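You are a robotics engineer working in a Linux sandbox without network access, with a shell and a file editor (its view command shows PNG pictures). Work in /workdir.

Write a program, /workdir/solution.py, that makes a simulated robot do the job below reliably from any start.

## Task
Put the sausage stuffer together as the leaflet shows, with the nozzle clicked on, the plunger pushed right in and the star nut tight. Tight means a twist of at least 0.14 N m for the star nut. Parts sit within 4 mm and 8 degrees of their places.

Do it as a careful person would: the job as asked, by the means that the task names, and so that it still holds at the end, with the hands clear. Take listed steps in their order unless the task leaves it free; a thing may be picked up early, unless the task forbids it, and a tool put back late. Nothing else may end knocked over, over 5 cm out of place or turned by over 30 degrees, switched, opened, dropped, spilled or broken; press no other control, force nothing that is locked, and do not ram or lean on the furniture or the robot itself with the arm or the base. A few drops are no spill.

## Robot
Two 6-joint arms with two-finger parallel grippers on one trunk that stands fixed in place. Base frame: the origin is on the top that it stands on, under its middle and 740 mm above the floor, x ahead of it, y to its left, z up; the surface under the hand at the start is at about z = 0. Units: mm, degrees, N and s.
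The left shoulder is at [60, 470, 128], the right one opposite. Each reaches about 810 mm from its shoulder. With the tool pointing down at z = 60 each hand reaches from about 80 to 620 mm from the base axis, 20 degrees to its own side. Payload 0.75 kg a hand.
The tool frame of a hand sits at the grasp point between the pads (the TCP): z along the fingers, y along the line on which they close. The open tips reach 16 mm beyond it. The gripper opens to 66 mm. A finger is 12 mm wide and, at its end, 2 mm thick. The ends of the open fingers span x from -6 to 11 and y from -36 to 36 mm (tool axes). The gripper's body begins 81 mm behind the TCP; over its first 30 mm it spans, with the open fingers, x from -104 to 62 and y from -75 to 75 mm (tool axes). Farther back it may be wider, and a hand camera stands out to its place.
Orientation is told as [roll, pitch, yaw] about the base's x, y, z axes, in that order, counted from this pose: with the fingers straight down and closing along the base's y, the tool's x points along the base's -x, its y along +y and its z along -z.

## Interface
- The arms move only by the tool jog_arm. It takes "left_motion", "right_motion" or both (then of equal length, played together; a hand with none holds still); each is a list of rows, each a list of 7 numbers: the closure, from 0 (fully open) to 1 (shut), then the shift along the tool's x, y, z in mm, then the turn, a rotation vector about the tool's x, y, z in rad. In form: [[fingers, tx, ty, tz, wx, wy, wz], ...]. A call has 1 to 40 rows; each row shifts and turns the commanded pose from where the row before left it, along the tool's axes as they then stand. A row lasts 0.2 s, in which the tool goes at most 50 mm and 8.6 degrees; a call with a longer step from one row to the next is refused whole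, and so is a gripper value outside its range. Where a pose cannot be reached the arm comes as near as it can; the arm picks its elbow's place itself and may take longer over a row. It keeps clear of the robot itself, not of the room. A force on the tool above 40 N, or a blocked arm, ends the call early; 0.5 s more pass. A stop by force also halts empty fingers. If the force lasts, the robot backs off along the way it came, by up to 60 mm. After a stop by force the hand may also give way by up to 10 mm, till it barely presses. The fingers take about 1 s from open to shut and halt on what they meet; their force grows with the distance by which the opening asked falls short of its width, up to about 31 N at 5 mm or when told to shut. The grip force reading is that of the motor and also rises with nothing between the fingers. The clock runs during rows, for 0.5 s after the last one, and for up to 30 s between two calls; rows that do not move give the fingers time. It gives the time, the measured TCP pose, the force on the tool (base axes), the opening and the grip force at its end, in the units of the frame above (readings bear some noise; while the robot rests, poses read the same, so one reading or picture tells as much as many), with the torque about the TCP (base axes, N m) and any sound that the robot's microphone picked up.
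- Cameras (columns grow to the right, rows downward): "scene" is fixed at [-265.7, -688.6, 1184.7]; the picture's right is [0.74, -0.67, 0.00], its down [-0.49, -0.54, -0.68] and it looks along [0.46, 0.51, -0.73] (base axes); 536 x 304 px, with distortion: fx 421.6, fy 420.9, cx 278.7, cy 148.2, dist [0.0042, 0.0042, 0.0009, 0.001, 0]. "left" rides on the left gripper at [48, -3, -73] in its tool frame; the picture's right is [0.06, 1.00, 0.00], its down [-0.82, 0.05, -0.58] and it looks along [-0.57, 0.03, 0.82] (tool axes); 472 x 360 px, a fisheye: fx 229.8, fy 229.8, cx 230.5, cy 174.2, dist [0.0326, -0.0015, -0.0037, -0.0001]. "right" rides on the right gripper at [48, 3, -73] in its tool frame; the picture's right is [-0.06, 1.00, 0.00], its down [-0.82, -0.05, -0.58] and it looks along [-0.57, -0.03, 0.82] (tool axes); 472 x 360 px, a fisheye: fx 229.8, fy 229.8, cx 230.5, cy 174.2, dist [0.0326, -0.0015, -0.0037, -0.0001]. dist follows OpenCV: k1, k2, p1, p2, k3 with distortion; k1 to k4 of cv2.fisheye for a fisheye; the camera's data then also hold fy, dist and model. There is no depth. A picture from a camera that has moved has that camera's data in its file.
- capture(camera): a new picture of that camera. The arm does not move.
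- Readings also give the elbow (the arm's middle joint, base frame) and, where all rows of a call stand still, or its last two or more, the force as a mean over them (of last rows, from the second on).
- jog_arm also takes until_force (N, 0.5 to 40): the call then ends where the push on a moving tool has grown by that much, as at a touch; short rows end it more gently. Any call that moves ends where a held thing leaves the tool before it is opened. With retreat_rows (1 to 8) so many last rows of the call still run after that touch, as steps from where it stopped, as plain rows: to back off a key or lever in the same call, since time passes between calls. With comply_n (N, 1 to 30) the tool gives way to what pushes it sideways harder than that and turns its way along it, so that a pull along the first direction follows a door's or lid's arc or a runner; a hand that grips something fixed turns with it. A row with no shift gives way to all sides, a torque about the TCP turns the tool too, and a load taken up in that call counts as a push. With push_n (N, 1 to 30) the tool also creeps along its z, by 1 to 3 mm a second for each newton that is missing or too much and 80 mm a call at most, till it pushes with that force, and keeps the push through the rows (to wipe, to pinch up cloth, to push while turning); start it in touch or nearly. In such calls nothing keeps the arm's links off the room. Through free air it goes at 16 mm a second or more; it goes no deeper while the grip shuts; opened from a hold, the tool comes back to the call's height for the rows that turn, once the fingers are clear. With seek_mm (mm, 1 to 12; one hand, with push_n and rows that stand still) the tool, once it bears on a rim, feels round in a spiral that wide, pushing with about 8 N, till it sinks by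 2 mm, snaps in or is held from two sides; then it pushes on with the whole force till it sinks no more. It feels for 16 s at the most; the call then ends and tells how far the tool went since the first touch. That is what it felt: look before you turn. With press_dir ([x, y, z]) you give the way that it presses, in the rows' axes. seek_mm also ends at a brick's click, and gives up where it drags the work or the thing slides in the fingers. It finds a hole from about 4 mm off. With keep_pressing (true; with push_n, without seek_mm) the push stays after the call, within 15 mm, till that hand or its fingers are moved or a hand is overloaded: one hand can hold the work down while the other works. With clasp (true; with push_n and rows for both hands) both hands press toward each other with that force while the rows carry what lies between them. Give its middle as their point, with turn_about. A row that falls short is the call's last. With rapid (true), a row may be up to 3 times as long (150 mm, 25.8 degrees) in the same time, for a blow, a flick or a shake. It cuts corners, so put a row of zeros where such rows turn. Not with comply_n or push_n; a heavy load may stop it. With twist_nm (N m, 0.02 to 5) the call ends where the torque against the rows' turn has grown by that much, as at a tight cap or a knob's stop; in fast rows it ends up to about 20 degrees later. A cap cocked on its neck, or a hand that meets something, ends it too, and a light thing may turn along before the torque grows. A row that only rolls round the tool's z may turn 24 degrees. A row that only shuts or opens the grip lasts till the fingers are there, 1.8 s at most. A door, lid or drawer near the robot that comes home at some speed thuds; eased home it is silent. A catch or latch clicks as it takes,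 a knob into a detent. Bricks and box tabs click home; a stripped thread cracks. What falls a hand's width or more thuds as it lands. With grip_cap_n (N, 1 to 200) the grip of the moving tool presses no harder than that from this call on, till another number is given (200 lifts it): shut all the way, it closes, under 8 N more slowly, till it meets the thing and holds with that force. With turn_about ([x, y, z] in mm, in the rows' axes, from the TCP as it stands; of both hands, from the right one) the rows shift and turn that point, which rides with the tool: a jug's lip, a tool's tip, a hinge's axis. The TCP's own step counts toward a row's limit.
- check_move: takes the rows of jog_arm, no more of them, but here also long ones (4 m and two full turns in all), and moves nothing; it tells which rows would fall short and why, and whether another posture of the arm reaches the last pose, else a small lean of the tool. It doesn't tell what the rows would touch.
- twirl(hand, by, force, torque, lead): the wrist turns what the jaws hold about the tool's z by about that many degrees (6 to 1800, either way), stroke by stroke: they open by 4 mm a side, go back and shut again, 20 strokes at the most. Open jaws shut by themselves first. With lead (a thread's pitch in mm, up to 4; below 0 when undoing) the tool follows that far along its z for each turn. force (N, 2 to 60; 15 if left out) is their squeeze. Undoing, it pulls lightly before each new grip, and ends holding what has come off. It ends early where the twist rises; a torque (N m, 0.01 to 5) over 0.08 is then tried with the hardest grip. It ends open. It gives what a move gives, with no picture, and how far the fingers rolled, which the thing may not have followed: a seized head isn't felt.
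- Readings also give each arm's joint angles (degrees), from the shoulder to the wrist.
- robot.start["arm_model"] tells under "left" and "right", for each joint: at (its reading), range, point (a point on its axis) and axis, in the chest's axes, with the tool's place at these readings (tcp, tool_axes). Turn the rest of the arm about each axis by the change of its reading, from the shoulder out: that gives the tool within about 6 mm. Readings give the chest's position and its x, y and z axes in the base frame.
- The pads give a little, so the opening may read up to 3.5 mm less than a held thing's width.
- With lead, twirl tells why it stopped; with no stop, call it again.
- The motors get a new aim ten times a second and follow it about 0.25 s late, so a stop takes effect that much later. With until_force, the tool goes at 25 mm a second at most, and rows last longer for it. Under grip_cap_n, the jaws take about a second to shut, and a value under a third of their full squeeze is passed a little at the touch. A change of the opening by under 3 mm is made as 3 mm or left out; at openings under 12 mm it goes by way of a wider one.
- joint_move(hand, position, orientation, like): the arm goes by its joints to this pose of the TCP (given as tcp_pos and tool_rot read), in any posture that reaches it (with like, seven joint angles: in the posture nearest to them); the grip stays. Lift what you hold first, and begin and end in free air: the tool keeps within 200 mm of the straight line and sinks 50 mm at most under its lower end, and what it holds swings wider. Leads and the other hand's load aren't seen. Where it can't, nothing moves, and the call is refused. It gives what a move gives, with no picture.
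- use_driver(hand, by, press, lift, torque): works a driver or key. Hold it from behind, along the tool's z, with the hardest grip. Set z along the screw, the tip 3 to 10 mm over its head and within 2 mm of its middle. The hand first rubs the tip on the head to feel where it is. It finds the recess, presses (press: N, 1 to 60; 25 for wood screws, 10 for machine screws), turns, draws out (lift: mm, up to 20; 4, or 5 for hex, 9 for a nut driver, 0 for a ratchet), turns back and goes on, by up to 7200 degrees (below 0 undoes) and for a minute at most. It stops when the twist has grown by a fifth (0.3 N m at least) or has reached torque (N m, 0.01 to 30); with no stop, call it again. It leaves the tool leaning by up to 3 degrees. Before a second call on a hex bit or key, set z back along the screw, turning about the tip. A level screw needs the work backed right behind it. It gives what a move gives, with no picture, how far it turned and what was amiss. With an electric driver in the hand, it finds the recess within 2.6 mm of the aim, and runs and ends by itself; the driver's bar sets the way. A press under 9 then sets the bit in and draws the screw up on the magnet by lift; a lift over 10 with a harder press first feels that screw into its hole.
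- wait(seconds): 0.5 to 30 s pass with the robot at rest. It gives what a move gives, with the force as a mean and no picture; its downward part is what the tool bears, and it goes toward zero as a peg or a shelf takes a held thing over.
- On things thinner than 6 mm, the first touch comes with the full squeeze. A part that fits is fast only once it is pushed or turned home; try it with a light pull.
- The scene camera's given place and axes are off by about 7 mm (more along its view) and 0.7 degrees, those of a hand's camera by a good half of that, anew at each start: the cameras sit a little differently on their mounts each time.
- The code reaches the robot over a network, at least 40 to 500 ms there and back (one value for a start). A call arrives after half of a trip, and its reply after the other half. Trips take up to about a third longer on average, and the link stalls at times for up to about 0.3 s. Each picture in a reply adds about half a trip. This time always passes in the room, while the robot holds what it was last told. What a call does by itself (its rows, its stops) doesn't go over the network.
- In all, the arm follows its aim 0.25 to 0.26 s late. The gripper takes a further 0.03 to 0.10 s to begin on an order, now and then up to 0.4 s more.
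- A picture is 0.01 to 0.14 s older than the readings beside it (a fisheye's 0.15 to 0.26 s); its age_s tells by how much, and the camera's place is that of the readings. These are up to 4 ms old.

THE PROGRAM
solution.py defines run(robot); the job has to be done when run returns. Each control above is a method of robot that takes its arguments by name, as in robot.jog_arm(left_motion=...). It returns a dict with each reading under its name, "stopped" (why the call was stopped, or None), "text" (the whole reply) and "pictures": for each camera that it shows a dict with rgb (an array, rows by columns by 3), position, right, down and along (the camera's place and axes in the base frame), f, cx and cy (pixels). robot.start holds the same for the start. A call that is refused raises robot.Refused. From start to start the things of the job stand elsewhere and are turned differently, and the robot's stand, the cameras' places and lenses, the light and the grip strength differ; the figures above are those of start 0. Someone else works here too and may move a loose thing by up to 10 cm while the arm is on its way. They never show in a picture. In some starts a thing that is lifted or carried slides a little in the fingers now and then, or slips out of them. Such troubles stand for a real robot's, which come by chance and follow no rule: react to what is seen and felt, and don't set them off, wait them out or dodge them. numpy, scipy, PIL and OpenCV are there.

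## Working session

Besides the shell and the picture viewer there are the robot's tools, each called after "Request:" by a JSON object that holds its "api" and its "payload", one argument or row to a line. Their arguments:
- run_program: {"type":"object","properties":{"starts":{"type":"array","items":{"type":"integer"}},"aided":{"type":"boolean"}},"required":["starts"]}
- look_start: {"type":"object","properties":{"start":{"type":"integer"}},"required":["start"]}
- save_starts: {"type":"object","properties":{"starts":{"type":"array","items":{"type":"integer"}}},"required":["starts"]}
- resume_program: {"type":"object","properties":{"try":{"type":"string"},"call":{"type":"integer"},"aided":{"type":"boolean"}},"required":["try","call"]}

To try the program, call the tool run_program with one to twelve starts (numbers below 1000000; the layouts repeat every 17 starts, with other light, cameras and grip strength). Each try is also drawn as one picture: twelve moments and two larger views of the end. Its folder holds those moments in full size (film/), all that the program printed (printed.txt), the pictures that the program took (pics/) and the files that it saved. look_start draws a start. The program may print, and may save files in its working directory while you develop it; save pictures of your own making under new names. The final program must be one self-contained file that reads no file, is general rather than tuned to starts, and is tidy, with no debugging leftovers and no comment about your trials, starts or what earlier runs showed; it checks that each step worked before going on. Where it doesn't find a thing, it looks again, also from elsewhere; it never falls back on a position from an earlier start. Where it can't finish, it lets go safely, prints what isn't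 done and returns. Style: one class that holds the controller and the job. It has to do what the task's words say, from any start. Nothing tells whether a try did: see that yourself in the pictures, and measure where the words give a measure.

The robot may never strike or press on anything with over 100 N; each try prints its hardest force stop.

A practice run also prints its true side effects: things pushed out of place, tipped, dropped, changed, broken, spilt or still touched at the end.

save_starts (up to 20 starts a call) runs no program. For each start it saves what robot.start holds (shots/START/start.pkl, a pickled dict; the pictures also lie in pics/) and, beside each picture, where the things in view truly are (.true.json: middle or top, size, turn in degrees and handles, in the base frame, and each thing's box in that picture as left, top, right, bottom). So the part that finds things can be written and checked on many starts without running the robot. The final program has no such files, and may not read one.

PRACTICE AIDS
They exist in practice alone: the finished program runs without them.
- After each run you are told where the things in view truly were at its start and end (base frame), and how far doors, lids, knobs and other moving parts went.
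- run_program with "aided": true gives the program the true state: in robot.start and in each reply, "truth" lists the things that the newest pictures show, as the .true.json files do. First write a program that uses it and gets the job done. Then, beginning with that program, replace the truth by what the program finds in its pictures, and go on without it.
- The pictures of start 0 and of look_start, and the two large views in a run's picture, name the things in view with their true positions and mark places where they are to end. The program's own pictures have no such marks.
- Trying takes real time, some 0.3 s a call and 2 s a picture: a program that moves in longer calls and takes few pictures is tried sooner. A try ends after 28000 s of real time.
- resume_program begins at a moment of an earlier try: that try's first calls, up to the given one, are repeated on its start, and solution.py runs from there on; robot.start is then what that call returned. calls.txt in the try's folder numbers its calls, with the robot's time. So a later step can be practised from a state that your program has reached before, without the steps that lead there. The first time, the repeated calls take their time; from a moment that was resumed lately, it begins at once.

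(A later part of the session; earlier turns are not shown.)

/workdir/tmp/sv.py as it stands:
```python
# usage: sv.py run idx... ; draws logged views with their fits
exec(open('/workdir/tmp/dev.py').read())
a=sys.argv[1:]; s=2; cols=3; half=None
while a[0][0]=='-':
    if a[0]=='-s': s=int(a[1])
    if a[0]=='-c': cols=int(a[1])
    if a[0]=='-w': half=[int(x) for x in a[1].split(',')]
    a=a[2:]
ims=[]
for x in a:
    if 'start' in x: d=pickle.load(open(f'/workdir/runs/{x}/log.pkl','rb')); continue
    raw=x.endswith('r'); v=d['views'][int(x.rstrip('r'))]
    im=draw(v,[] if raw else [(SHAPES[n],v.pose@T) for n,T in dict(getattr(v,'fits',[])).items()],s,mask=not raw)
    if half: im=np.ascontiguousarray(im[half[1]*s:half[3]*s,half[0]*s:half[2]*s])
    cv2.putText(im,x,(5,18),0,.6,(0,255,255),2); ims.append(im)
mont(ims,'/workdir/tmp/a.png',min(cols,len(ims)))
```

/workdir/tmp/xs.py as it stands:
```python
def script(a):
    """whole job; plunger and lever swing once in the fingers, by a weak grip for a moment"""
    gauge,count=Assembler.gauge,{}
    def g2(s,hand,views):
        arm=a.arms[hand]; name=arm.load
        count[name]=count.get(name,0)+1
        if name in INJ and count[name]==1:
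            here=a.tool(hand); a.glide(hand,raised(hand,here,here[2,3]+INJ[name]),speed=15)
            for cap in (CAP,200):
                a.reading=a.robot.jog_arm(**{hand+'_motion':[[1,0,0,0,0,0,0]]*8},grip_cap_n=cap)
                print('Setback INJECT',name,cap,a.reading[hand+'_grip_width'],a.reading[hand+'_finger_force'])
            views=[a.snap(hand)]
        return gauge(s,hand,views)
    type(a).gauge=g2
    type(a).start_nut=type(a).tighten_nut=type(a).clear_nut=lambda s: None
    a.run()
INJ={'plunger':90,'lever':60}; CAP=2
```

```bash
cd /workdir/src; cat c_things.py c_vision.py
```

```text
# ---------------------------------------------------------------- the things
# The base's x runs along the barrel toward the lever's post. Each long part has its x the same way
# as it lies on the base, but the lever, whose x runs from its hole to its handle.

ALONG_X = turn(Y, 90)
BASE_HEIGHT = 2.5    # of the board's lower edge over the table
BOARD_TOP, POST_TOP = 17.2, 72.4
BORE_Y, BORE_Z = -16.85, 65.2
STUD = np.array([128.0, 53.1, 91.7])    # its tip
PIN = np.array([92.6, 0.0, 0.0])    # on the plunger
HOLE = np.array([-110.5, 0.0, -3.0])    # in the lever, at its lower face
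HUB = np.array([0.0, 0.0, -11.0])    # the nut's lower end
SLIDING = spread((6, 0.5, 0.5), (1.5, 0.3, 0.3))    # how far off the plunger may be in its guide
TIPPING = spread((1.5, 3, 4), (3, 3, 2))    # and the lever, which may tip over the guide's edge till the nut draws it down
TIGHT, FIRM = 0.14, 0.3    # N m: the least twist for the nut, and the one aimed at


def cradle(xs, ys, slot, floor, top, bevel):
    """A plate that stands on the board, with a slot about the barrel's axis."""
    ears = [block([(x, y, z) for x in xs for y, z in ((end, floor), (end, top), (BORE_Y + side * slot, floor),
                                                      (BORE_Y + side * slot, top - bevel), (BORE_Y + side * (slot + bevel), top))])
            for side, end in zip((-1, 1), ys)]
    return joined(box(xs, ys, (BOARD_TOP, floor)), *ears, fused=True)


def finger(side):
    """A finger's hull in tool axes when the grip is shut."""
    corners = [(-1.3, 0, 16), (9.1, 0, 16), (-1.3, 1.5, 16), (9.1, 1.5, 16), (-6.5, 0, 0), (12, 0, 0),
               (-25, 7, -53), (19.5, 5.8, -38), (17, 21.7, -25), (27, 6.6, -56), (27, 28, -56), (-25, 24, -56),
               (-25, 8, -81), (-25, 30, -81), (27, 8, -81), (27, 30, -81)]
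    return block(np.array(corners) * (1, side, 1))


def fingertips(width):
    """The ends of both fingers, as they show in the hand's own camera."""
    corners = [(x, y, 16) for x in (-1.3, 9.1) for y in (0, 0.2)]
    corners += [(-14.8, 3.4, -25), (-14.8, 8.4, -25), (16.3, 4.6, -25), (16.3, 21.7, -25)]
    tips = joined(*[block((corners + Y * width / 2) * (1, side, 1)) for side in (1, -1)])
    tips.edges = tips.edges[tips.edges[:, 0, 2] > -23]
    return tips


FINGERS = {side: finger(side) for side in (1, -1)}
GRIPPER_BODY = box((-40, 62), (-75, 75), (-200, -81))
WRIST = joined(box((-104, 62), (-75, 75), (-111, -81)), box((-50, 50), (-50, 50), (-230, -111)), box((35, 62), (-17, 17), (-81, -60)))
TRUNK = lathe((0, 0), (0, 48), (70, 48), (70, 25), (500, 25), (500, 0))
SLOT = [(x, side * y, 0) for side in (1, -1) for x, y in ((-48.1, 4.9), (-17.2, 4.9), (-14.2, 1.8))[::side]]
PIN_SHAPE = moved(lathe((7.5, 3.85), (22.6, 3.85), (25.8, 2), (25.8, 0)), shift(*PIN))
SHAPES = {
    "base": joined(
        box((-161, 161), (-81.5, 81.4), (0, BOARD_TOP)),
        cradle((-135.75, -128.05), (-50.7, 17), 12.7, 53.5, 85.4, 3.9),
        cradle((-18.8, -11), (-60.65, 26.95), 28.8, 37.2, 77, 3.8),
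        cradle((43.2, 55), (-78.8, 11), 8.9, 56.1, POST_TOP, 2.9),
        moved(lathe((BOARD_TOP, 0), (BOARD_TOP, 17.3), (22.7, 17.3), (22.7, 11.7), (POST_TOP, 11.7), (POST_TOP, 3.7),
                    (STUD[2] - 0.5, 3.7), (STUD[2] - 0.5, 0)), shift(*STUD[:2]))),
    "leaflet": joined(block([(x, y, z) for x in (-215, 215) for y, z in ((0, 0), (40, 0), (165, 268), (193, 250))]),
                      box((-215, 215), (40, 193), (0, 1))),
    "barrel": moved(joined(
        lathe((-78, 0), (-78, 10), (-76.3, 11.65), (-63.5, 11.65), (-63.5, 15), (-61.3, 15), (-61.3, 12), (-51.4, 12), (-51.4, 25.9),
              (-49.4, 27.9), (47.3, 27.9), (50.2, 33), (53.4, 33), (53.4, 27.9), (78, 27.9), (78, 0)),
        rim(circle(8.8, 20) - 78 * Z, -Z), rim(circle(25, 60) + 78 * Z, Z)), ALONG_X),
    "nozzle": moved(lathe((-42.5, 0), (-42.5, 7.9), (-1.8, 9.4), (18.3, 16.95), (42.5, 16.95), (42.5, 0)), ALONG_X),
    "plunger": joined(
        moved(lathe((-108, 0), (-108, 19.4), (-104.3, 23.5), (-82, 23.5), (-82, 0)), ALONG_X),
        box((-82, 108), (-7.75, 7.75), (-7.5, 7.5)),
        PIN_SHAPE),
    "lever": joined(
        block([(x, side * y, z) for x, y in ((-124.5, 8.2), (-120.7, 12), (60, 12)) for side in (1, -1) for z in (-3, 3)]),
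        box((60, 124.4), (-10.9, 10.9), (-5, 4.1)),
        *[rim(np.array(points) + side * 3 * Z, side * Z) for side in (1, -1) for points in (circle(4.7, 12) + HOLE * X, SLOT)]),
    "nut": joined(
        block([apply(turn(Z, 60 * k + side * 3.2), (17.05, 0, z)) for k in range(6) for side in (1, -1) for z in (-2.2, 10.1)]),
        lathe((HUB[2], 0), (HUB[2], 8.5), (-2.2, 8.5)), rim(circle(4.15, 10) + HUB, -Z)),
}
# For each part: the heights at which it is looked for (lying on the table, on its rest), its width in
# the grip, how far the fingers open for it, where along it and facing which way it is taken, how far
# the fingertips reach below its middle, the lean that suits the hand, its symmetry, and the share of
# its edges that shows at least when it is held.
PARTS = {
    "barrel": Record(heights=(30, 41), width=55, gape=66, spots=(0,), facing=0, depth=10, lean=10,
                     round=True, sides=1, shows=0.5),
    "nozzle": Record(heights=(16, 30), width=33, gape=56, spots=(23,), facing=0, depth=7, lean=20,
                     round=True, sides=1, shows=0.6),
    "plunger": Record(heights=(18, 30), width=15, gape=40, spots=(15, 0, 28), facing=180, depth=11, lean=20,
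                      round=False, sides=1, shows=0.45),
    "lever": Record(heights=(6, 18), width=23, gape=40, spots=(5, 15, -5, 25, -15, 35, -25, 50), facing=180, depth=4.3, lean=5,
                    round=False, sides=1, shows=0.6),
    "nut": Record(heights=(11,), width=31, gape=50, spots=(0,), facing=0, depth=5, lean=15,
                  round=False, sides=6, shows=0.4),
}
# These may fall the wrong way up. To roll one back: the point where it is taken, its width there, how far
# the fingers open for it, which ways the hand may face from the axis that it rolls about, and the share of
# its edges that shows at least in close views.
TOPPLERS = {
    "plunger": Record(point=(-93, 0, 0), width=46, gape=57, facings=(0, 180), shows=0.42),
    "lever": Record(point=(40, 0, 0), width=6, gape=32, facings=(0, 180), shows=0.6),
    "nut": Record(point=(0, 0, 2.5), width=33, gape=52, facings=(90, -90), shows=0.42),
}
FALLEN = 32.0    # the tilt from which they count as fallen
REST_HEIGHT = 32.0    # the parts' rests have no model; none is higher than this


def lever_seat(pin):
    """Where the lever lies on the base when the plunger's pin stands at this point."""
    return shift(*STUD[:2], POST_TOP) @ turn(Z, heading(pin - STUD)) @ shift(*-HOLE)


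SEATS = {"barrel": shift(-75.9, BORE_Y, BORE_Z), "nozzle": shift(-180.5, BORE_Y, BORE_Z), "plunger": shift(-16, BORE_Y, BORE_Z - 0.7),
         "nut": shift(*STUD[:2], POST_TOP + 6) @ shift(*-HUB)}
SEATS["lever"] = lever_seat(apply(SEATS["plunger"], PIN))


# ---------------------------------------------------------------- pictures

CHANNEL_WEIGHTS = np.float32([1, 2, 2])    # of brightness, redness and blueness


def project(view, points):
    """The pixels of points given in the camera's axes."""
    k = view.lens["dist"]
    radius = np.hypot(points[..., 0], points[..., 1]) + 1e-9
    off_axis = np.arctan2(radius, points[..., 2])
    square = np.minimum(off_axis, 1.45) ** 2
    scale = off_axis * (1 + square * (k[0] + square * (k[1] + square * (k[2] + square * k[3])))) / radius
    return points[..., :2] * scale[..., None] * (view.lens["f"], view.lens["fy"]) + (view.lens["cx"], view.lens["cy"])


def sample(image, pixels, outside=0):
    """Reads an image between its pixels; `pixels` is an array of rows by columns by 2."""
    return cv2.remap(image, pixels.astype(np.float32), None, cv2.INTER_LINEAR, borderValue=(outside,) * 4)


def make_view(picture):
    """A picture with its camera's pose as read. Tones are told by ratios (`colour`), edges by `light`."""
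    rgb = cv2.GaussianBlur(picture["rgb"].astype(np.float32), (0, 0), 0.7) + 12
    colour, light = (np.dstack([image.mean(2), image[..., 0] - image[..., 1], image[..., 2] - image[..., 1]])
                     for image in (np.log(rgb), rgb ** 1.5))
    axes = Rotation.from_matrix(np.array([picture["right"], picture["down"], picture["along"]]).T).as_matrix()
    rows, columns = np.indices(rgb.shape[:2])
    free = np.hypot(columns - picture["cx"], rows - picture["cy"]) < 1.13 * picture["f"]    # the lens's circle
    foot = 42 if np.percentile(picture["rgb"][-6:], 90) < 45 else 3    # the gripper's body may show at the lower edge
    free[:3] = free[-foot:] = free[:, :3] = free[:, -3:] = False
    return Record(lens=picture, colour=colour, light=light * CHANNEL_WEIGHTS, blocked=np.uint8(~free),
                  read=frame(axes, picture["position"]), edge_maps=None, tones=None)


def cover(view, body, pose, border=0):
    """Where a shape covers the picture, with a border of so many pixels."""
    covered, into = np.zeros_like(view.blocked), inv(view.pose) @ pose
    for corners in body.corners:
        facets = apply(into, corners[ConvexHull(corners).simplices])
        shares = np.linspace(0, 1, 8, endpoint=False)[:, None]
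        outlines = facets[:, :, None] + shares * (np.roll(facets, -1, 1) - facets)[:, :, None]
        for points in outlines.reshape(len(facets), -1, 3):
            if points[:, 2].max() > 0:
                points[:, 2] = np.maximum(points[:, 2], 0)
                cv2.fillPoly(covered, [np.round(project(view, points)).astype(np.int32)], 1)
    return cv2.dilate(covered, cv2.getStructuringElement(cv2.MORPH_ELLIPSE, (2 * border + 1,) * 2))


def seen_edges(view, body, pose, hiders):
    """The edge samples that the view should show: points, pixels, normals and weights."""
    into = inv(view.pose) @ pose
    eye = inv(into)[:3, 3]
    points, tangents = outline(body, eye)
    pixels = project(view, apply(into, points))
    keep = sample(view.blocked, pixels[None], 1)[0] == 0
    keep[keep] = ~hidden(body, eye, points[keep], -0.35)
    for other, place in hiders:
        relative = inv(place) @ pose
        keep[keep] = ~hidden(other, apply(relative, eye), apply(relative, points[keep]), 0.7)
    points, pixels = points[keep], pixels[keep]
    along = (project(view, apply(into, points + 0.1 * tangents[keep])) - pixels) * 10 * SAMPLE_STEP
    return Record(points=points, pixels=pixels, normals=unit(along[:, ::-1] * (1, -1)), into=into,
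                  weights=np.minimum(np.linalg.norm(along, axis=1) / 4, 1.5))


def strength(step):
    """How surely a step of this contrast is an edge, from 0 to 1."""
    return step ** 2 / (step ** 2 + 0.1 ** 2)


def nearest_edges(view, seen, reach):
    """For each expected edge sample, how many pixels to its side the picture has an edge, and how surely."""
    offsets = np.arange(-int(2.5 * reach) - 2, int(2.5 * reach) + 2.1, 0.5)
    lines = seen.pixels[:, None] + offsets[:, None] * seen.normals[:, None]
    aside = seen.normals[:, None, ::-1] * (1, -1)
    profiles = sum(sample(view.light, lines + k * aside) for k in (-1, 0, 1))
    steps = np.linalg.norm(profiles[:, 4:] - profiles[:, :-4], axis=2)
    before, middle, after = steps[:, :-2], steps[:, 1:-1], steps[:, 2:]
    peaks = (middle >= before) & (middle > after) & (sample(view.blocked, lines, 1)[:, 3:-3] == 0)
    places = offsets[3:-3] + 0.25 * np.clip((before - after) / np.minimum(before + after - 2 * middle, -1e-6), -1, 1)
    scores = peaks * strength(1.3 * middle / (profiles[:, 5:-1, 0] + profiles[:, 1:-5, 0] + 1)) * np.exp(-0.5 * (places / reach) ** 2)
    best = np.arange(len(scores)), scores.argmax(1)
    return places[best], scores[best] * seen.weights


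def edge_terms(view, body, pose, hiders, reach):
    """Matches a shape's edges to the picture, looking about `reach` pixels to their sides.

    Gives the normal equations for a twist of the pose, the weight of the edges that were found and
    that of all edges in view.
    """
    seen = seen_edges(view, body, pose, hiders)
    if len(seen.points) < 8:
        return np.zeros((6, 6)), np.zeros(6), 0.0, 0.0
    places, weights = nearest_edges(view, seen, reach)
    slopes = np.stack([((project(view, apply(seen.into, seen.points + 0.05 * axis)) - seen.pixels) * seen.normals).sum(1) / 0.05
                       for axis in (X, Y, Z)], axis=1)
    slopes = np.c_[slopes, np.cross(seen.points, slopes)]
    weighted = slopes.T * weights / (1.5 * reach) ** 2
    return weighted @ slopes, weighted @ places, weights.sum(), seen.weights.sum()


def fit(body, pose, views, hiders, prior, reaches=(4, 3, 2, 1.5, 1, 1, 1)):
    """Fits a shape's pose to its edges in the views, each of whose cameras may be off by its slack.

    `prior` is the covariance of the given pose in its own axes. The result has the pose, the share
    of the edges that were found (`support`), their `weight` and the pose's `information`.
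    """
    start, own = pose, np.zeros((len(views), 6))
    for reach in reaches:
        information, pull, terms, found, total = np.zeros((6, 6)), np.zeros(6), [], 0.0, 1e-9
        for view, offset in zip(views, own):
            matrix, vector, weight, size = edge_terms(view, body, pose @ twist(offset), hiders, reach)
            carry = adjoint(inv(pose) @ view.pose)
            slack = carry @ view.slack @ carry.T
            give = np.linalg.inv(np.eye(6) + matrix @ slack)
            terms.append((slack, give @ matrix, give @ (vector + matrix @ offset)))
            information, pull, found, total = information + terms[-1][1], pull + terms[-1][2], found + weight, total + size
        stiffness = np.linalg.inv(prior)
        step = np.linalg.solve(information + stiffness, pull - stiffness @ untwist(inv(start) @ pose))
        pose = pose @ twist(step)
        own = [slack @ (vector - matrix @ step) for slack, matrix, vector in terms]
    return Record(pose=pose, support=found / total, weight=found, information=(information + information.T) / 2)


def edge_maps(view):
    """For eight directions, how much of an edge runs across that direction near each pixel."""
    if view.edge_maps is None:
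        right, down = (cv2.Sobel(view.colour * CHANNEL_WEIGHTS, -1, *order) / 4 for order in ((1, 0), (0, 1)))
        maps = np.array([strength(np.linalg.norm(right * np.cos(a) + down * np.sin(a), axis=2)) for a in np.arange(8) * np.pi / 8])
        maps = np.array([cv2.GaussianBlur(m, (0, 0), 1.2) for m in maps - 0.7 * np.roll(maps, 4, axis=0)])
        view.edge_maps = np.where(view.blocked, 0.15, maps)
    return view.edge_maps


def best_match(body, pose, views, hiders, doubt):
    """Of many poses scattered about the given one, with the covariance `doubt`, the one that matches best."""
    chance = np.random.default_rng(0)
    for scale in (1.2, 0.4):
        steps = np.r_[np.zeros((1, 6)), chance.multivariate_normal(np.zeros(6), doubt * scale ** 2, 1500, check_valid="ignore")]
        trials = np.tile(np.eye(4), (len(steps), 1, 1))
        trials[:, :3, :3], trials[:, :3, 3] = Rotation.from_rotvec(steps[:, 3:]).as_matrix(), steps[:, :3]
        trials, scores = pose @ trials, np.zeros(len(steps))
        for view in views:
            seen, maps = seen_edges(view, body, pose, hiders), edge_maps(view)
            pick = slice(None, None, len(seen.points) // 250 + 1)
            into = inv(view.pose) @ trials
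            pixels = project(view, seen.points[pick] @ into[:, :3, :3].transpose(0, 2, 1) + into[:, None, :3, 3])
            pixels = np.clip(np.round(pixels).astype(int), 0, np.array(maps.shape[:0:-1]) - 1)
            bins = np.round(np.arctan2(*seen.normals[pick].T[::-1]) * 8 / np.pi).astype(int) % 8
            scores += maps[bins, pixels[..., 1], pixels[..., 0]] @ seen.weights[pick] * pick.step
        pose = trials[np.argmax(scores)]
    return pose


def match(body, pose, views, hiders, doubt):
    """Finds a shape near a pose that is known only roughly."""
    fits = [fit(body, best_match(body, pose, views, hiders, doubt), views, hiders, doubt),
            fit(body, pose, views, hiders, doubt, (9, 7, 5, 4, 3, 2, 1.5, 1, 1, 1))]
    return max(fits, key=lambda result: result.weight * result.support)
```

```bash
cd /workdir/src; cat c_find.py; cat tmp/dev.py; cat tmp/xs.py; cat tmp/sv.py; ls ../runs | tail -20; ls
```

```text
# ---------------------------------------------------------------- searching the table

BIRCH = np.float32([5.0, 0.13, -0.21])    # about the table's colour, before each camera's own cast
CELL = 3.0
TABLE = np.stack(np.meshgrid(np.arange(30, 721, CELL), np.arange(-600, 661, CELL)), axis=-1)

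# For each thing, slices of its shape: the tone, the slice's height in the shape, and how much the
# same tone just outside the slice speaks against it.
LOOKS = {
    "base": (("board", 15, 1.0), ("red", 45, 0.0)),
    "leaflet": (("paper", 3, 1.0), ("paper", 60, 0.0)),
    "barrel": (("steel", 0, 1.0),),
    "nozzle": (("white", 0, 1.0),),
    "plunger": (("cream", 0, 1.0),),
    "lever": (("red", 0, 1.0), ("board", 3.5, 0.5)),
    "nut": (("black", 4, 1.5),),
}
# How far off a pose found by tones alone may be.
ROUGH = {
    "base": spread((6, 6, 12), (3, 3, 2)),
    "barrel": spread((16, 5, 5), (0.1, 1.5, 4)),
    "nozzle": spread(5, (0.1, 3, 4)),
    "plunger": spread((16, 4, 5), (3, 2, 3)),
    "lever": spread((20, 4, 5), (8, 2, 3)),
    "nut": spread(4, (1, 1, 20)),
}


def ramp(values, low, high):
    return np.clip((values - low) / (high - low), 0, 1)


def table_colour(view, usual, margins):
    """The bare table's colour in a view, narrowed down from the usual one by these margins, and where it shows."""
    for margin in margins:
        bare = (abs(view.colour - usual)[..., 1:] < margin).all(2) & (view.blocked == 0) & (view.colour[..., 0] > 4.2)
        usual = np.median(view.colour[bare], axis=0) if bare.sum() > 500 else usual
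    return usual, bare


def tones(view):
    """How well each pixel suits each material, judged against the bare table around it."""
    if view.tones is None:
        colour, (usual, bare) = view.colour, table_colour(view, view.table, [0.11])
        bare = (bare & (abs(colour - usual) < (0.4, 0.07, 0.07)).all(2)).astype(np.float32)[..., None]
        sums = cv2.GaussianBlur(np.dstack([bare * (colour - usual), bare]), (0, 0), 22)
        light, red, blue = (colour - usual - sums[..., :3] / (sums[..., 3:] + 0.03)).transpose(2, 0, 1)
        view.tones = {
            "red": ramp(red + blue, 0.35, 0.6),
            "board": ramp(red + 0.3 * blue, 0.08, 0.18) * ramp(-light, 0.1, 0.3),
            "white": ramp(light, 0.05, 0.25) * ramp(blue - red, 0.1, 0.22),
            "paper": ramp(light, -0.7, -0.4) * ramp(blue - red, 0.1, 0.22) * ramp(red, -0.3, -0.22),
            "steel": ramp(blue - red - 0.3 * np.minimum(light, 0), 0.04, 0.14) * ramp(light, -2.2, -1.5) * ramp(-light, -0.4, -0.2),
            "cream": ramp(light - 1.5 * blue - red, 0.08, 0.25) * ramp(-red, -0.09, -0.04) * ramp(-blue, -0.12, -0.06),
            "black": ramp(-light, 0.7, 1.1) * ramp(-red, -0.3, -0.15),
            "wood": ramp(red + 0.3 * blue, 0.12, 0.2) * ramp(-red - blue, -0.45, -0.3),
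            "table": ramp(-abs(red), -0.14, -0.08) * ramp(-abs(blue), -0.14, -0.08) * ramp(light, -0.7, -0.45),
        }
    return view.tones


def top_view(views, tone, height, hiders):
    """A tone as it lies in a level plane over the table; near views count the most."""
    points, total, weights = np.dstack([TABLE, np.full(TABLE.shape[:2], height)]), 0.0, 0.0
    for view in views:
        local = apply(inv(view.pose), points)
        pixels = project(view, local)
        weight = (sample(view.blocked, pixels, 1) == 0) * (300 / np.maximum(np.linalg.norm(local, axis=2), 250)) ** 4
        for body, pose in hiders:
            eye, corners = apply(inv(pose), view.pose[:3, 3]), np.concatenate(body.corners)
            behind = weight > 0.01
            behind[behind] = hidden(box(*zip(corners.min(0), corners.max(0))), eye, apply(inv(pose), points[behind]), 4.0)
            weight[behind] *= ~hidden(body, eye, apply(inv(pose), points[behind]), 4.0)
        total, weights = total + weight * sample(tones(view)[tone].astype(np.float32), pixels), weights + weight
    return np.float32(total / (weights + 0.05))


def section(name, level):
    """A level slice of a thing on a square grid: the grid's points and their distances from the thing."""
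    size = int(np.linalg.norm(np.concatenate(SHAPES[name].corners)[:, :2], axis=1).max() / CELL) + 6
    steps = np.arange(-size, size + 1) * CELL
    points = np.stack(np.meshgrid(steps, steps, level), axis=-1)[:, :, 0]
    return points, gap(SHAPES[name], points.reshape(-1, 3)).reshape(points.shape[:2])


def candidates(views, name, height, hiders, count):
    """The likeliest level poses of a thing at this height, by its tones, each with its score."""
    yaws = np.array({"nut": (0, 30), "leaflet": range(-108, -71, 3)}.get(name, range(0, 360, 6)))
    scores = 0.0
    for tone, level, against in LOOKS[name]:
        distance, plan = section(name, level)[1], top_view(views, tone, height + level, hiders)
        inside, halo = distance < -0.5, (distance > 5) & (distance < 14) & (cv2.dilate(np.uint8(distance < 0), np.ones((11, 11))) > 0)
        kernel, middle = np.float32(inside / inside.sum() - against * halo / halo.sum()), (len(distance) // 2,) * 2
        scores = scores + np.array([cv2.filter2D(plan, -1, cv2.warpAffine(kernel, cv2.getRotationMatrix2D(middle, -yaw, 1), kernel.shape),
                                                 borderType=cv2.BORDER_CONSTANT) for yaw in yaws.tolist()]) / len(LOOKS[name])
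    found = []
    while len(found) < count and scores.max() > 0.25:
        k, row, column = np.unravel_index(scores.argmax(), scores.shape)
        found.append((shift(*TABLE[row, column], height) @ turn(Z, yaws[k]), scores.max()))
        scores[abs((yaws - yaws[k] + 180) % 360 - 180) < 60, max(row - 12, 0):row + 13, max(column - 12, 0):column + 13] = 0
    return found


def recognise(name, pose, view, hiders, doubt):
    """Matches a thing to one view, whose pose is taken as right; `likeness` tells how well its tones suit."""
    view = Record(**{**vars(view), "slack": np.zeros((6, 6)), "edge_maps": edge_maps(view), "tones": tones(view)})
    if len(seen_edges(view, SHAPES[name], pose, hiders).points) < 10:
        return Record(pose=pose, support=0.0, weight=0.0, likeness=0.0)
    found, shares = match(SHAPES[name], pose, [view], hiders, doubt), []
    for tone, level, _ in LOOKS[name]:
        points, distance = section(name, level)
        pixels = project(view, apply(inv(view.pose) @ found.pose, points[distance < -0.5]))[None]
        free = sample(view.blocked, pixels, 1) == 0
        shares += [sample(view.tones[tone].astype(np.float32), pixels)[free].mean()] if free.sum() > 5 else []
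    found.likeness = np.mean(shares) if shares else 0.0
    return found


def search(name, heights, views, hiders):
    """The pose in which the views show a thing best, or None."""
    best, most = None, 0.0
    for height in heights:
        for pose, score in candidates(views, name, height, hiders, 4):
            view = max(views, key=lambda view: seen_edges(view, SHAPES[name], pose, hiders).weights.sum())
            found = recognise(name, pose, view, hiders, ROUGH[name])
            merit = found.weight * found.support * found.likeness * (found.support > 0.5)
            if name == "nut":    # it may lie on its side, where its tone tells more than its edges
                merit = found.support + score - 1.07
            if merit > most and found.likeness > (0.55 if name == "lever" else 0.3) and found.weight > 10:
                best, most = found, merit
    return best


def plunger_attitude(pose, views, hiders):
    """The plunger's fit in close views, rolled so that its pin is where it shows; the support is the pin's."""
    fits = [match(SHAPES["plunger"], pose @ turn(X, roll), views, hiders, spread(4, (8, 1.5, 2))) for roll in (0, 22, -22)]
    pose = max(fits, key=lambda found: found.weight * found.support).pose
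    pins = [(fit(PIN_SHAPE, pose @ turn(X, roll), views, hiders, spread(1.2, (4, 0.1, 0.1)), (3, 2, 1.5, 1.5)).support, roll)
            for roll in (0, 90, -90)]
    print("   pins", np.round(pins, 2).tolist())  # self.note(
    return Record(pose=pose @ turn(X, max(pins)[1]), support=max(pins)[0])


def lever_attitude(pose, views, hiders):
    """The lever's fit in close views from both sides: it may lean on its rest, or stand on its edge."""
    level, doubt = shift(*pose[:3, 3]) @ turn(Z, heading(pose[:, 0])), spread((5, 4, 5), (8, 2, 2))
    fits = [match(SHAPES["lever"], level @ turn(X, roll), views, hiders, doubt) for roll in (0, 25, -25, 55, -55, 85, -85)]
    print("   attitudes", [(int(np.degrees(np.arctan2(f.pose[2, 1], f.pose[2, 2]))), int(f.pose[2, 3]), round(float(f.support), 2), int(f.weight)) for f in fits])  # self.note(
    return max(fits, key=lambda found: found.support)


def nut_attitude(pose, views, hiders):
    """The nut's fit in close views: upright, upside down, on its side, or leaning on its hub."""
    body, fits, outward = SHAPES["nut"], [], heading(pose[:3, 3] - SHOULDER[views[0].hand])
    for tilt, yaws in ((0, (-15, 15)), (180, (-10, 10)), (90, range(0, 360, 30)), (48, range(0, 360, 30))):
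        height, carry = -apply(turn(X, tilt), body.skin)[:, 2].min(), adjoint(turn(X, -tilt))
        doubt = carry @ spread((4, 4, 1.5), (5 if tilt == 48 else 1, 1, 12)) @ carry.T + spread(0, (0, 0, 12))
        for yaw in yaws:
            found = match(body, shift(*pose[:2, 3], height) @ turn(Z, outward + yaw) @ turn(X, tilt), views, hiders, doubt)
            fits.append((found.support * np.sqrt(found.weight) * np.exp(-((found.pose[2, 3] - height) / 10) ** 2), found))
    print("   attitudes", [(int(tilt_of(f.pose)), int(heading(f.pose[:, 0])), round(float(f.support), 2), round(float(m), 1)) for m, f in sorted(fits, key=lambda x: -x[0])[:5]])  # self.note(
    return max(fits, key=lambda entry: entry[0])[1]


def plan_at(plan, points):
    """Reads a top view at these points of the table."""
    return sample(plan, (np.atleast_2d(points)[None, :, :2] - TABLE[0, 0]) / CELL)[0]
057_start86
057_start87
057_start88
057_start89
057_start90
057_start91
057_start92
058_start85
059_start89
060_start85
060_start87
060_start89
061_start49
061_start51
061_start52
061_start58
062_start49
062_start51
062_start52
062_start58
a_geo.py
b_shape.py
c_find.py
c_things.py
c_vision.py
d_arm.py
e_motion.py
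f_look.py
g_hand.py
h_job.pycat: tmp/dev.py: No such file or directory
cat: tmp/xs.py: No such file or directory
cat: tmp/sv.py: No such file or directory
```

```bash
cd /workdir; ls; cat mk.sh; cat tmp/dev.py; cat tmp/xs.py; cat tmp/sv.py; cat tmp/tidy.py
```

```text
__pycache__
at.sh
dbg.txt
lg.sh
mk.sh
pics
runs
shots
solution.py
src
st.sh
start0
tmp
cd /workdir; cat src/a_geo.py src/b_shape.py src/c_things.py src/c_vision.py src/c_find.py src/[d-h]_*.py "$@" > solution.py; python3 -m py_compile solution.py
import sys,pickle,glob,time
sys.path.insert(0,'/workdir/tmp')
from mont import mont
ORDER=['a_geo','b_shape','c_things','c_vision','c_find','d_arm','e_motion','f_look','g_hand','h_job']
import os
for _f in ORDER:
    if os.path.exists(f'/workdir/src/{_f}.py') and _f<'e': exec(compile(open(f'/workdir/src/{_f}.py').read(),_f,'exec'))
exec(compile(''.join(open(f'/workdir/src/{_f}.py').read() for _f in ORDER if _f>='e' and os.path.exists(f'/workdir/src/{_f}.py')),'cls','exec'))
np.set_printoptions(suppress=True,linewidth=200,precision=2)
def draw(view,items,s=2,gamma=.75,hiders=(),mask=True,crop=None):
    im=cv2.resize(np.ascontiguousarray(view.lens['rgb'][:,:,::-1]),None,fx=s,fy=s,interpolation=cv2.INTER_CUBIC)
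    im=(255*(im/255.)**gamma).astype(np.uint8)
    if mask:
        b=cv2.resize(view.blocked,None,fx=s,fy=s,interpolation=cv2.INTER_NEAREST); im[(b-cv2.erode(b,np.ones((2,2))))>0]=(255,0,255)
    for k,(m,T) in enumerate(items):
        v=seen_edges(view,m,T,[it for j,it in enumerate(items) if j!=k]+list(hiders))
        for p in v.pixels: cv2.circle(im,tuple(np.round(((p+.5)*s-.5)*16).astype(int)),int(6+2*s),[(0,255,0),(255,255,0),(0,255,255),(255,128,0)][k%4],-1,cv2.LINE_AA,4)
    if crop is not None:
        c,r=crop; c=project(view,apply(inv(view.pose),c)); r=np.ones(2,int)*r
        x,y=np.clip(c,r,np.array([472,360])-r).astype(int); im=im[(y-r[1])*s:(y+r[1])*s,(x-r[0])*s:(x+r[0])*s]
    return np.ascontiguousarray(im[::-1,::-1])
def readpose(r,h): return frame(Rotation.from_euler('xyz',r[h+'_tool_rot'],degrees=True).as_matrix(),r[h+'_tcp_pos'])@turn(Y,180)
def dd(T): return untwist(T)*[1,1,1,57.3,57.3,57.3]
import json
NAMES={'stuffer barrel':'barrel','plunger':'plunger','stuffer lever':'lever','sausage nozzle':'nozzle','star nut':'nut','leaflet':'leaflet'}
def truth_of(st):
    out={}
    for f in glob.glob(f'/workdir/shots/{st%17}/pics/*.true.json'):
        for t in json.load(open(f))['things']: out[NAMES.get(t['name'],t['name'])]=t
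    return out
def load(path):
    d=pickle.load(open(path,'rb'))
    for v in d['views']:
        w=make_view(v.lens); v.colour,v.light=w.colour,w.light
    return d
HEIGHT=dict(barrel=42,nozzle=30,plunger=32,lever=10,nut=11,leaflet=0)
def rect(v,T,xs,ys,s=10,plane=None):
    eye=apply(inv(T),v.pose[:3,3]); 
    side=unit(np.cross(X,eye*[0,1,1])) if plane is None else plane
    gx,gy=np.meshgrid(np.arange(xs[0],xs[1],1/s),np.arange(ys[0],ys[1],1/s))
    P=gx[...,None]*X+gy[...,None]*side
    im=cv2.remap(np.ascontiguousarray(v.lens['rgb'][:,:,::-1]),project(v,apply(inv(v.pose)@T,P)).astype(np.float32),None,cv2.INTER_CUBIC)
    for x in range(int(np.ceil(xs[0]/5))*5,xs[1],5):
        c=int((x-xs[0])*s); im[:12 if x%10 else 22,c]=(0,0,255); im[-12:,c]=(0,0,255); im[::6,c]=(0,255,0)
        if x%10==0: cv2.putText(im,str(x),(c+2,32),0,.45,(0,0,255),1)
    for y in range(int(np.ceil(ys[0]/5))*5,ys[1],5):
        im[int((y-ys[0])*s),::6]=(0,255,0)
    cv2.putText(im,'eye %d %d'%(eye[0],np.hypot(*eye[1:])),(5,im.shape[0]-18),0,.5,(0,0,0),1)
    return im
def ray(v,px,py,s=1,off=(0,0)):
    """ray (camera axes) of a pixel in the rotated, scaled viewer picture"""
    u=471-(off[0]+(px+.5)/s-.5); w=359-(off[1]+(py+.5)/s-.5); L=v.lens
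    p=cv2.fisheye.undistortPoints(np.array([[[u,w]]],float),np.array([[L['f'],0,L['cx']],[0,L['fy'],L['cy']],[0,0,1]]),np.array(L['dist'][:4],float))[0,0]
    return unit(np.r_[p,1])
def hit(v,T,r,axis,val):
    C=inv(T)@v.pose; d=C[:3,:3]@r; return C[:3,3]+d*(val-C[axis,3])/d[axis]
def script(a):
    """whole job; plunger and lever swing once in the fingers, by a weak grip for a moment"""
    gauge,count=Assembler.gauge,{}
    def g2(s,hand,views):
        arm=a.arms[hand]; name=arm.load
        count[name]=count.get(name,0)+1
        if name in INJ and count[name]==1:
            here=a.tool(hand); a.glide(hand,raised(hand,here,here[2,3]+INJ[name]),speed=15)
            for cap in (CAP,200):
                a.reading=a.robot.jog_arm(**{hand+'_motion':[[1,0,0,0,0,0,0]]*8},grip_cap_n=cap)
                print('Setback INJECT',name,cap,a.reading[hand+'_grip_width'],a.reading[hand+'_finger_force'])
            views=[a.snap(hand)]
        return gauge(s,hand,views)
    type(a).gauge=g2
    type(a).start_nut=type(a).tighten_nut=type(a).clear_nut=lambda s: None
    a.run()
INJ={'plunger':90,'lever':60}; CAP=2
# usage: sv.py run idx... ; draws logged views with their fits
exec(open('/workdir/tmp/dev.py').read())
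a=sys.argv[1:]; s=2; cols=3; half=None
while a[0][0]=='-':
    if a[0]=='-s': s=int(a[1])
    if a[0]=='-c': cols=int(a[1])
    if a[0]=='-w': half=[int(x) for x in a[1].split(',')]
    a=a[2:]
ims=[]
for x in a:
    if 'start' in x: d=pickle.load(open(f'/workdir/runs/{x}/log.pkl','rb')); continue
    raw=x.endswith('r'); v=d['views'][int(x.rstrip('r'))]
    im=draw(v,[] if raw else [(SHAPES[n],v.pose@T) for n,T in dict(getattr(v,'fits',[])).items()],s,mask=not raw)
    if half: im=np.ascontiguousarray(im[half[1]*s:half[3]*s,half[0]*s:half[2]*s])
    cv2.putText(im,x,(5,18),0,.6,(0,255,255),2); ims.append(im)
mont(ims,'/workdir/tmp/a.png',min(cols,len(ims)))
import re, glob, ast, sys
files=['a_geo','b_shape','c_things','c_vision','c_find','d_arm','e_motion','f_look','g_hand','h_job']
text=''.join(open(f'/workdir/src/{f}.py').read() for f in files)
out=[]
for line in text.split('\n'):
    s=line.strip()
    if s.startswith(('self.note(','self.mark(')) or '# self.note(' in s: continue
    out.append(line)
text='\n'.join(out)
tree=ast.parse(text)
assert 'note(' not in text and 'dd(' not in text.replace('add(','') and 'mark(' not in text
# unused locals and names
for fn in [n for n in ast.walk(tree) if isinstance(n,ast.FunctionDef)]:
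    stores={n.id for n in ast.walk(fn) if isinstance(n,ast.Name) and isinstance(n.ctx,ast.Store)}|{a.arg for a in fn.args.args}
    loads={n.id for n in ast.walk(fn) if isinstance(n,ast.Name) and isinstance(n.ctx,ast.Load)}
    for x in stores-loads-{'_','self'}: print('unused local',fn.name,x)
names=set(re.findall(r'[A-Za-z_]\w*',text))
for x in names:
    if len(re.findall(r'\b'+x+r'\b',text))==1 and re.search(r'^(\s*def %s\b|%s\s*=)'%(x,x),text,re.M): print('unused name',x)
print('lines',text.count('\n'),'longest',max(map(len,out)))
open(sys.argv[1] if len(sys.argv)>1 else '/workdir/solution.py','w').write(text)
```

```bash
cd /workdir; cat src/d_arm.py src/f_look.py
```

```text
# ---------------------------------------------------------------- the arms

SIDE = {"left": 1, "right": -1}
OTHER = {"left": "right", "right": "left"}
SHOULDER = {"left": np.array([60.0, 470, 128]), "right": np.array([60.0, -470, 128])}
LINKS = (((0, 0, 0), Z), ((0, 0, 0), Y), ((60, 0, 300), Y), ((0, 0, 200), Z), ((0, 0, 100), Y), ((0, 0, 199.7), Z))
JOINT_RANGE = np.array([[-60, -60, 22, -120, 12, -165], [79, 66, 143, 120, 122, 165]])
JOINT_PLAY = np.array([0.12, 0.55, 0.28, 0.12, 0.12, 0.12])    # how far friction holds a joint behind its aim
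STIFFNESS = np.array([1300, 4500, 4500, 1000, 2700, 170])    # N mm for each degree behind the aim
OPENING = 66.0
SWING = 40.0    # how far the hand turns to either side in a stroke on the nut
ATTEMPTS = 10
TIP = np.array([4.0, 0.0, 16.0])    # the middle of the fingers' ends, in tool axes
PADS = np.array([4.0, 0.0, 8.0])    # and where they press on a part
ASKEW = 15.0    # how far a part may swing about the pads before it is taken anew
# The calibration's numbers: each arm's joint offsets and camera mount, then the base's pose.
UNCALIBRATED = np.diag(np.r_[np.tile(np.r_[np.radians([1.5, 0.7, 0.8, 2.5, 2, 2]) ** 2, np.diag(spread(0.7, 0.35))], 2),
                             np.diag(spread((300, 300, 0.5), (0.1, 0.1, 30)))])
WOBBLE = spread(0.7, 0.2)    # what the calibration leaves unexplained in a camera's pose
LOOKOUTS = (("right", (220, -90)), ("right", (460, -270)), ("left", (470, 340)), ("left", (230, 400)), ("left", (180, 180)))
HAND_CAMERA = shift(48, 0, -73) @ turn(Y, -35)


def chain(hand, joints):
    """The tool's pose at these joint angles, and the twist (per rad) of each joint."""
    pose, twists = frame(origin=SHOULDER[hand]), []
    for (offset, axis), value in zip(LINKS, joints):
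        axis = -SIDE[hand] * axis if axis[2] else axis
        pose = pose @ shift(*offset) @ turn(axis, value)
        axis = pose[:3, :3] @ axis
        twists.append(np.r_[np.cross(pose[:3, 3], axis), axis])
    return pose, np.array(twists).T


def joints_for(hand, pose):
    """The joint angles, elbow up, that bring the tool to this pose or as near as they can."""
    upper, fore, crank = np.hypot(60, 300), 300.0, np.arctan2(60, 300)
    wrist = apply(pose, (0, 0, -199.7)) - SHOULDER[hand]
    bend = np.arccos(np.clip((wrist @ wrist - upper ** 2 - fore ** 2) / (2 * upper * fore), -1, 1))
    lean = np.arctan2(np.hypot(*wrist[:2]), wrist[2]) - np.arctan2(fore * np.sin(bend), upper + fore * np.cos(bend))
    waist = np.arctan2(wrist[1], wrist[0])
    rest = (turn(Z, np.degrees(waist)) @ turn(Y, np.degrees(lean + bend)))[:3, :3].T @ pose[:3, :3]
    sign = -SIDE[hand]
    return np.degrees([sign * waist, lean - crank, bend + crank, sign * np.arctan2(rest[1, 2], rest[0, 2]),
                       np.arccos(np.clip(rest[2, 2], -1, 1)), sign * np.arctan2(rest[2, 1], -rest[2, 0])])


def raised(hand, pose, height):
    """The pose lifted to at least this height, and drawn in as far as the arm's reach asks for."""
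    inward, pose = unit((SHOULDER[hand] - pose[:3, 3]) * (1, 1, 0)), shift(z=max(0, height - pose[2, 3])) @ pose
    for _ in range(40):
        joints = joints_for(hand, pose)
        if joints[2] > JOINT_RANGE[0, 2] + 2 and joints[4] < JOINT_RANGE[1, 4] - 2:
            break
        pose = shift(*5 * inward) @ pose
    return pose


def finger_shapes(tool, width):
    return [(FINGERS[side], tool @ shift(y=side * width / 2)) for side in (1, -1)]


def hand_shapes(tool, width):
    return finger_shapes(tool, width) + [(WRIST, tool)]


def upright(origin, yaw=0.0, lean=0.0):
    """A tool pose with the fingers down, facing `yaw`, and leaning them that way by `lean`."""
    return frame(origin=origin) @ turn(Z, yaw) @ turn(Y, 180 - lean)


def holding(spot, yaw, lean, depth):
    """The tool's pose on a part that it takes at this x, with the fingertips so far below the part's middle."""
    beyond = (depth - 4.5 * abs(np.sin(np.radians(lean)))) / np.cos(np.radians(lean))
    return upright((spot, 0, 0), yaw, lean) @ shift(-TIP[0], 0, beyond - TIP[2])


def swung(grip, degrees):
    """A held part's pose in tool axes, once it has swung about the pads."""
    return shift(*PADS) @ turn(Y, degrees) @ shift(*-PADS) @ grip


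def looking_at(target, distance, yaw, slant, roll=0.0):
    """The tool pose whose camera sees the target from that far, `slant` off the vertical."""
    return upright(target, yaw, slant) @ turn(Z, roll) @ shift(z=-distance) @ inv(HAND_CAMERA)

    # ------------------------------------------------------------ looking

    def hiders(self, but=None):
        """The things that stand in known places, as (shape, pose) pairs."""
        return [(SHAPES[name], pose) for name, pose in self.places.items() if name != but]

    def loads(self, but=None):
        """What the hands hold, as (shape, pose) pairs."""
        return [(SHAPES[arm.load], self.tool(hand) @ arm.grip) for hand, arm in self.arms.items() if arm.load and hand != but]

    def fingers_of(self, hand):
        return finger_shapes(self.tool(hand), self.reading[hand + "_grip_width"])

    def camera_model(self, view):
        """The camera's pose by the calibration, and how the calibration's numbers move it."""
        arm = self.arms[view.hand]
        tool, twists = chain(view.hand, view.joints + arm.offsets)
        seat = twist(np.median(arm.seats, axis=0)) if arm.seats else np.eye(4)
        pose = tool @ inv(seat) @ view.on_hand @ arm.mount
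        effect = np.zeros((6, 30))
        first = 0 if view.hand == "left" else 12
        effect[:, first:first + 12] = np.c_[adjoint(inv(pose)) @ twists, np.eye(6)]
        effect[:, 24:] = -adjoint(inv(pose) @ self.places.get("base", np.eye(4)))
        return pose, effect

    def calibrate(self):
        """Fits the joints' offsets, the cameras' mounts and the base's pose to all sightings of the base."""
        prior = np.linalg.inv(UNCALIBRATED)
        for round_ in range(4):
            base = self.places["base"]
            level = shift(*base[:2, 3], BASE_HEIGHT) @ turn(Z, heading(base[:, 0]))
            state = np.r_[np.concatenate([np.r_[np.radians(arm.offsets), untwist(arm.mount)] for arm in self.arms.values()]),
                          untwist(inv(level) @ base)]
            information, pull = prior.copy(), -prior @ state
            for view in self.sightings:
                pose, effect = self.camera_model(view)
                miss = untwist(inv(pose) @ base @ view.from_base)
                weight = view.certainty / (1 + (round_ > 0) * miss @ view.certainty @ miss / 20)
                information, pull = information + effect.T @ weight @ effect, pull + effect.T @ weight @ miss
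            step = np.linalg.solve(information, pull)
            for arm, part in zip(self.arms.values(), step[:24].reshape(2, 12)):
                arm.offsets, arm.mount = arm.offsets + np.degrees(part[:6]), arm.mount @ twist(part[6:])
            self.places["base"] = base @ twist(step[24:])
        self.doubt = np.linalg.inv(information)

    def snap(self, hand):
        """A picture from a hand at rest, with its camera's pose by the calibration.

        A hand's first pictures tell its camera's colour cast by the table, and how it is seated by the fingertips.
        """
        arm = self.arms[hand]
        self.reading, arm.bias = self.robot.wait(seconds=0.5), np.eye(4)
        view = make_view(self.robot.capture(camera=hand)["pictures"][hand])
        if arm.table is None:
            arm.table = table_colour(view, BIRCH, (0.25, 0.12, 0.08))[0]
        view.hand, view.joints, view.table = hand, self.joints(hand), arm.table
        view.on_hand = inv(chain(hand, view.joints)[0]) @ view.read
        if len(arm.seats) < 7 and not arm.load:
            own = Record(**vars(view), pose=view.on_hand, slack=np.zeros((6, 6)))
            found = match(fingertips(self.reading[hand + "_grip_width"]), np.eye(4), [own], [], spread(4, 0.2))
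            self.note("fingers", found.support, dd(found.pose))
            arm.seats += [untwist(found.pose)] * int(found.support > 0.7)
        view.pose, effect = self.camera_model(view)
        view.slack = effect @ self.doubt @ effect.T + WOBBLE
        for body, pose in self.fingers_of(hand) + self.fingers_of(OTHER[hand]) + [(GRIPPER_BODY, self.tool(OTHER[hand]))]:
            view.blocked |= cover(view, body, pose, 4)
        return view

    def sight_base(self, view, learn=True):
        """Corrects a view's pose by the base's edges in it, and tells whether they were found."""
        base, slack = self.places["base"], view.slack
        carry = adjoint(inv(base) @ view.pose)
        view.slack = np.zeros((6, 6))
        found = match(SHAPES["base"], base, [view], self.hiders("base") + self.loads(), carry @ slack @ carry.T * 2)
        view.slack = slack
        self.note('base', view, found)
        if found.support < 0.5 or found.weight < 40:
            return False
        information = carry.T @ found.information @ carry
        view.from_base = inv(found.pose) @ view.pose
        view.certainty = np.linalg.inv(np.eye(6) + information @ WOBBLE) @ information
        view.slack = np.linalg.inv(information + np.linalg.inv(slack)) + spread(0.1, 0.03)
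        if learn:
            self.sightings.append(Record(**{key: vars(view)[key] for key in ("hand", "joints", "on_hand", "from_base", "certainty")}))
            self.calibrate()
        view.pose = self.places["base"] @ view.from_base
        return True

    def aim_at(self, hand, target, distance, yaw=None, slant=30.0, roll=0.0):
        """Goes to the reachable, clear pose that comes nearest to the wanted view of a point."""
        self.make_way(hand)
        target = np.array(target, float)
        yaw = heading(target - SHOULDER[hand]) if yaw is None else yaw
        if self.wary:
            yaw, distance = yaw + self.chance.uniform(-12, 12), distance * self.chance.uniform(0.92, 1.08)
        options = sorted(itertools.product(range(-180, 180, 15), range(0, 71, 10), (1.0, 1.1, 1.2, 1.35, 1.5, 1.8)),
                         key=lambda o: abs(o[0]) / 40 + abs(o[1] - slant) / 20 + (o[2] - 1) * 5)
        wrist = inv(self.tool(OTHER[hand]))
        for swing, lean, farther in options:
            pose = looking_at(target, distance * farther, yaw + swing, lean, roll)
            in_sight = not hidden(WRIST, (wrist @ pose @ HAND_CAMERA)[:3, 3], apply(wrist, [target]), 0.0)[0]
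            if self.strain(hand, pose) < 4 and in_sight and self.clearance(hand, pose, OPENING) > 25:
                self.note("aim", swing, lean, distance * farther)
                return self.cross(hand, pose)
        raise Setback("there is no way to look at a place")

    def look(self, hand, *aim, **more):
        """Goes to see a point (as for `aim_at`), and takes a picture."""
        self.aim_at(hand, *aim, **more)
        view = self.snap(hand)
        if "base" in self.places:
            self.sight_base(view)
        return view

    def find_base(self):
        """Finds the base and the leaflet, and calibrates each arm by looking at the base from many sides."""
        views = []
        for hand in SIDE:
            self.park(hand)
        for hand, spot, yaw in (("left", (430, 60), -25), ("right", (430, 0), 25), ("left", (450, 220), 0), ("right", (450, -160), 0)):
            view = self.look(hand, (*spot, 0), 370, yaw, 30)
            found = search("base", [BASE_HEIGHT], [view], [])
            if found and found.support > 0.6 and found.weight > 100:
                self.places["base"] = found.pose
                view.slack = WOBBLE
                self.sight_base(view)
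                break
        else:
            raise Setback("the base was not found")
        for hand in (hand, OTHER[hand]):
            for along, distance, swing, slant, roll in ((0, 330, 0, 40, 0), (40, 280, -45, 30, 0), (70, 240, 40, 35, 15), (90, 220, 0, 15, -20),
                                                        (60, 240, 10, 55, 20), (70, 220, -25, 45, -25), (50, 250, 60, 20, 0)):
                target = apply(self.places["base"], (-SIDE[hand] * along, -10, 40))
                view = self.look(hand, target, distance, heading(target - SHOULDER[hand]) + SIDE[hand] * (swing + 20), slant, roll)
                views += [view] * (slant >= 40)    # these show the leaflet
        for pose, _ in candidates(views, "leaflet", 0, self.hiders(), 3)[::-1]:
            if pose[0, 3] > self.places["base"][0, 3] + 80:    # it stands behind the base
                self.places["leaflet"] = pose
```

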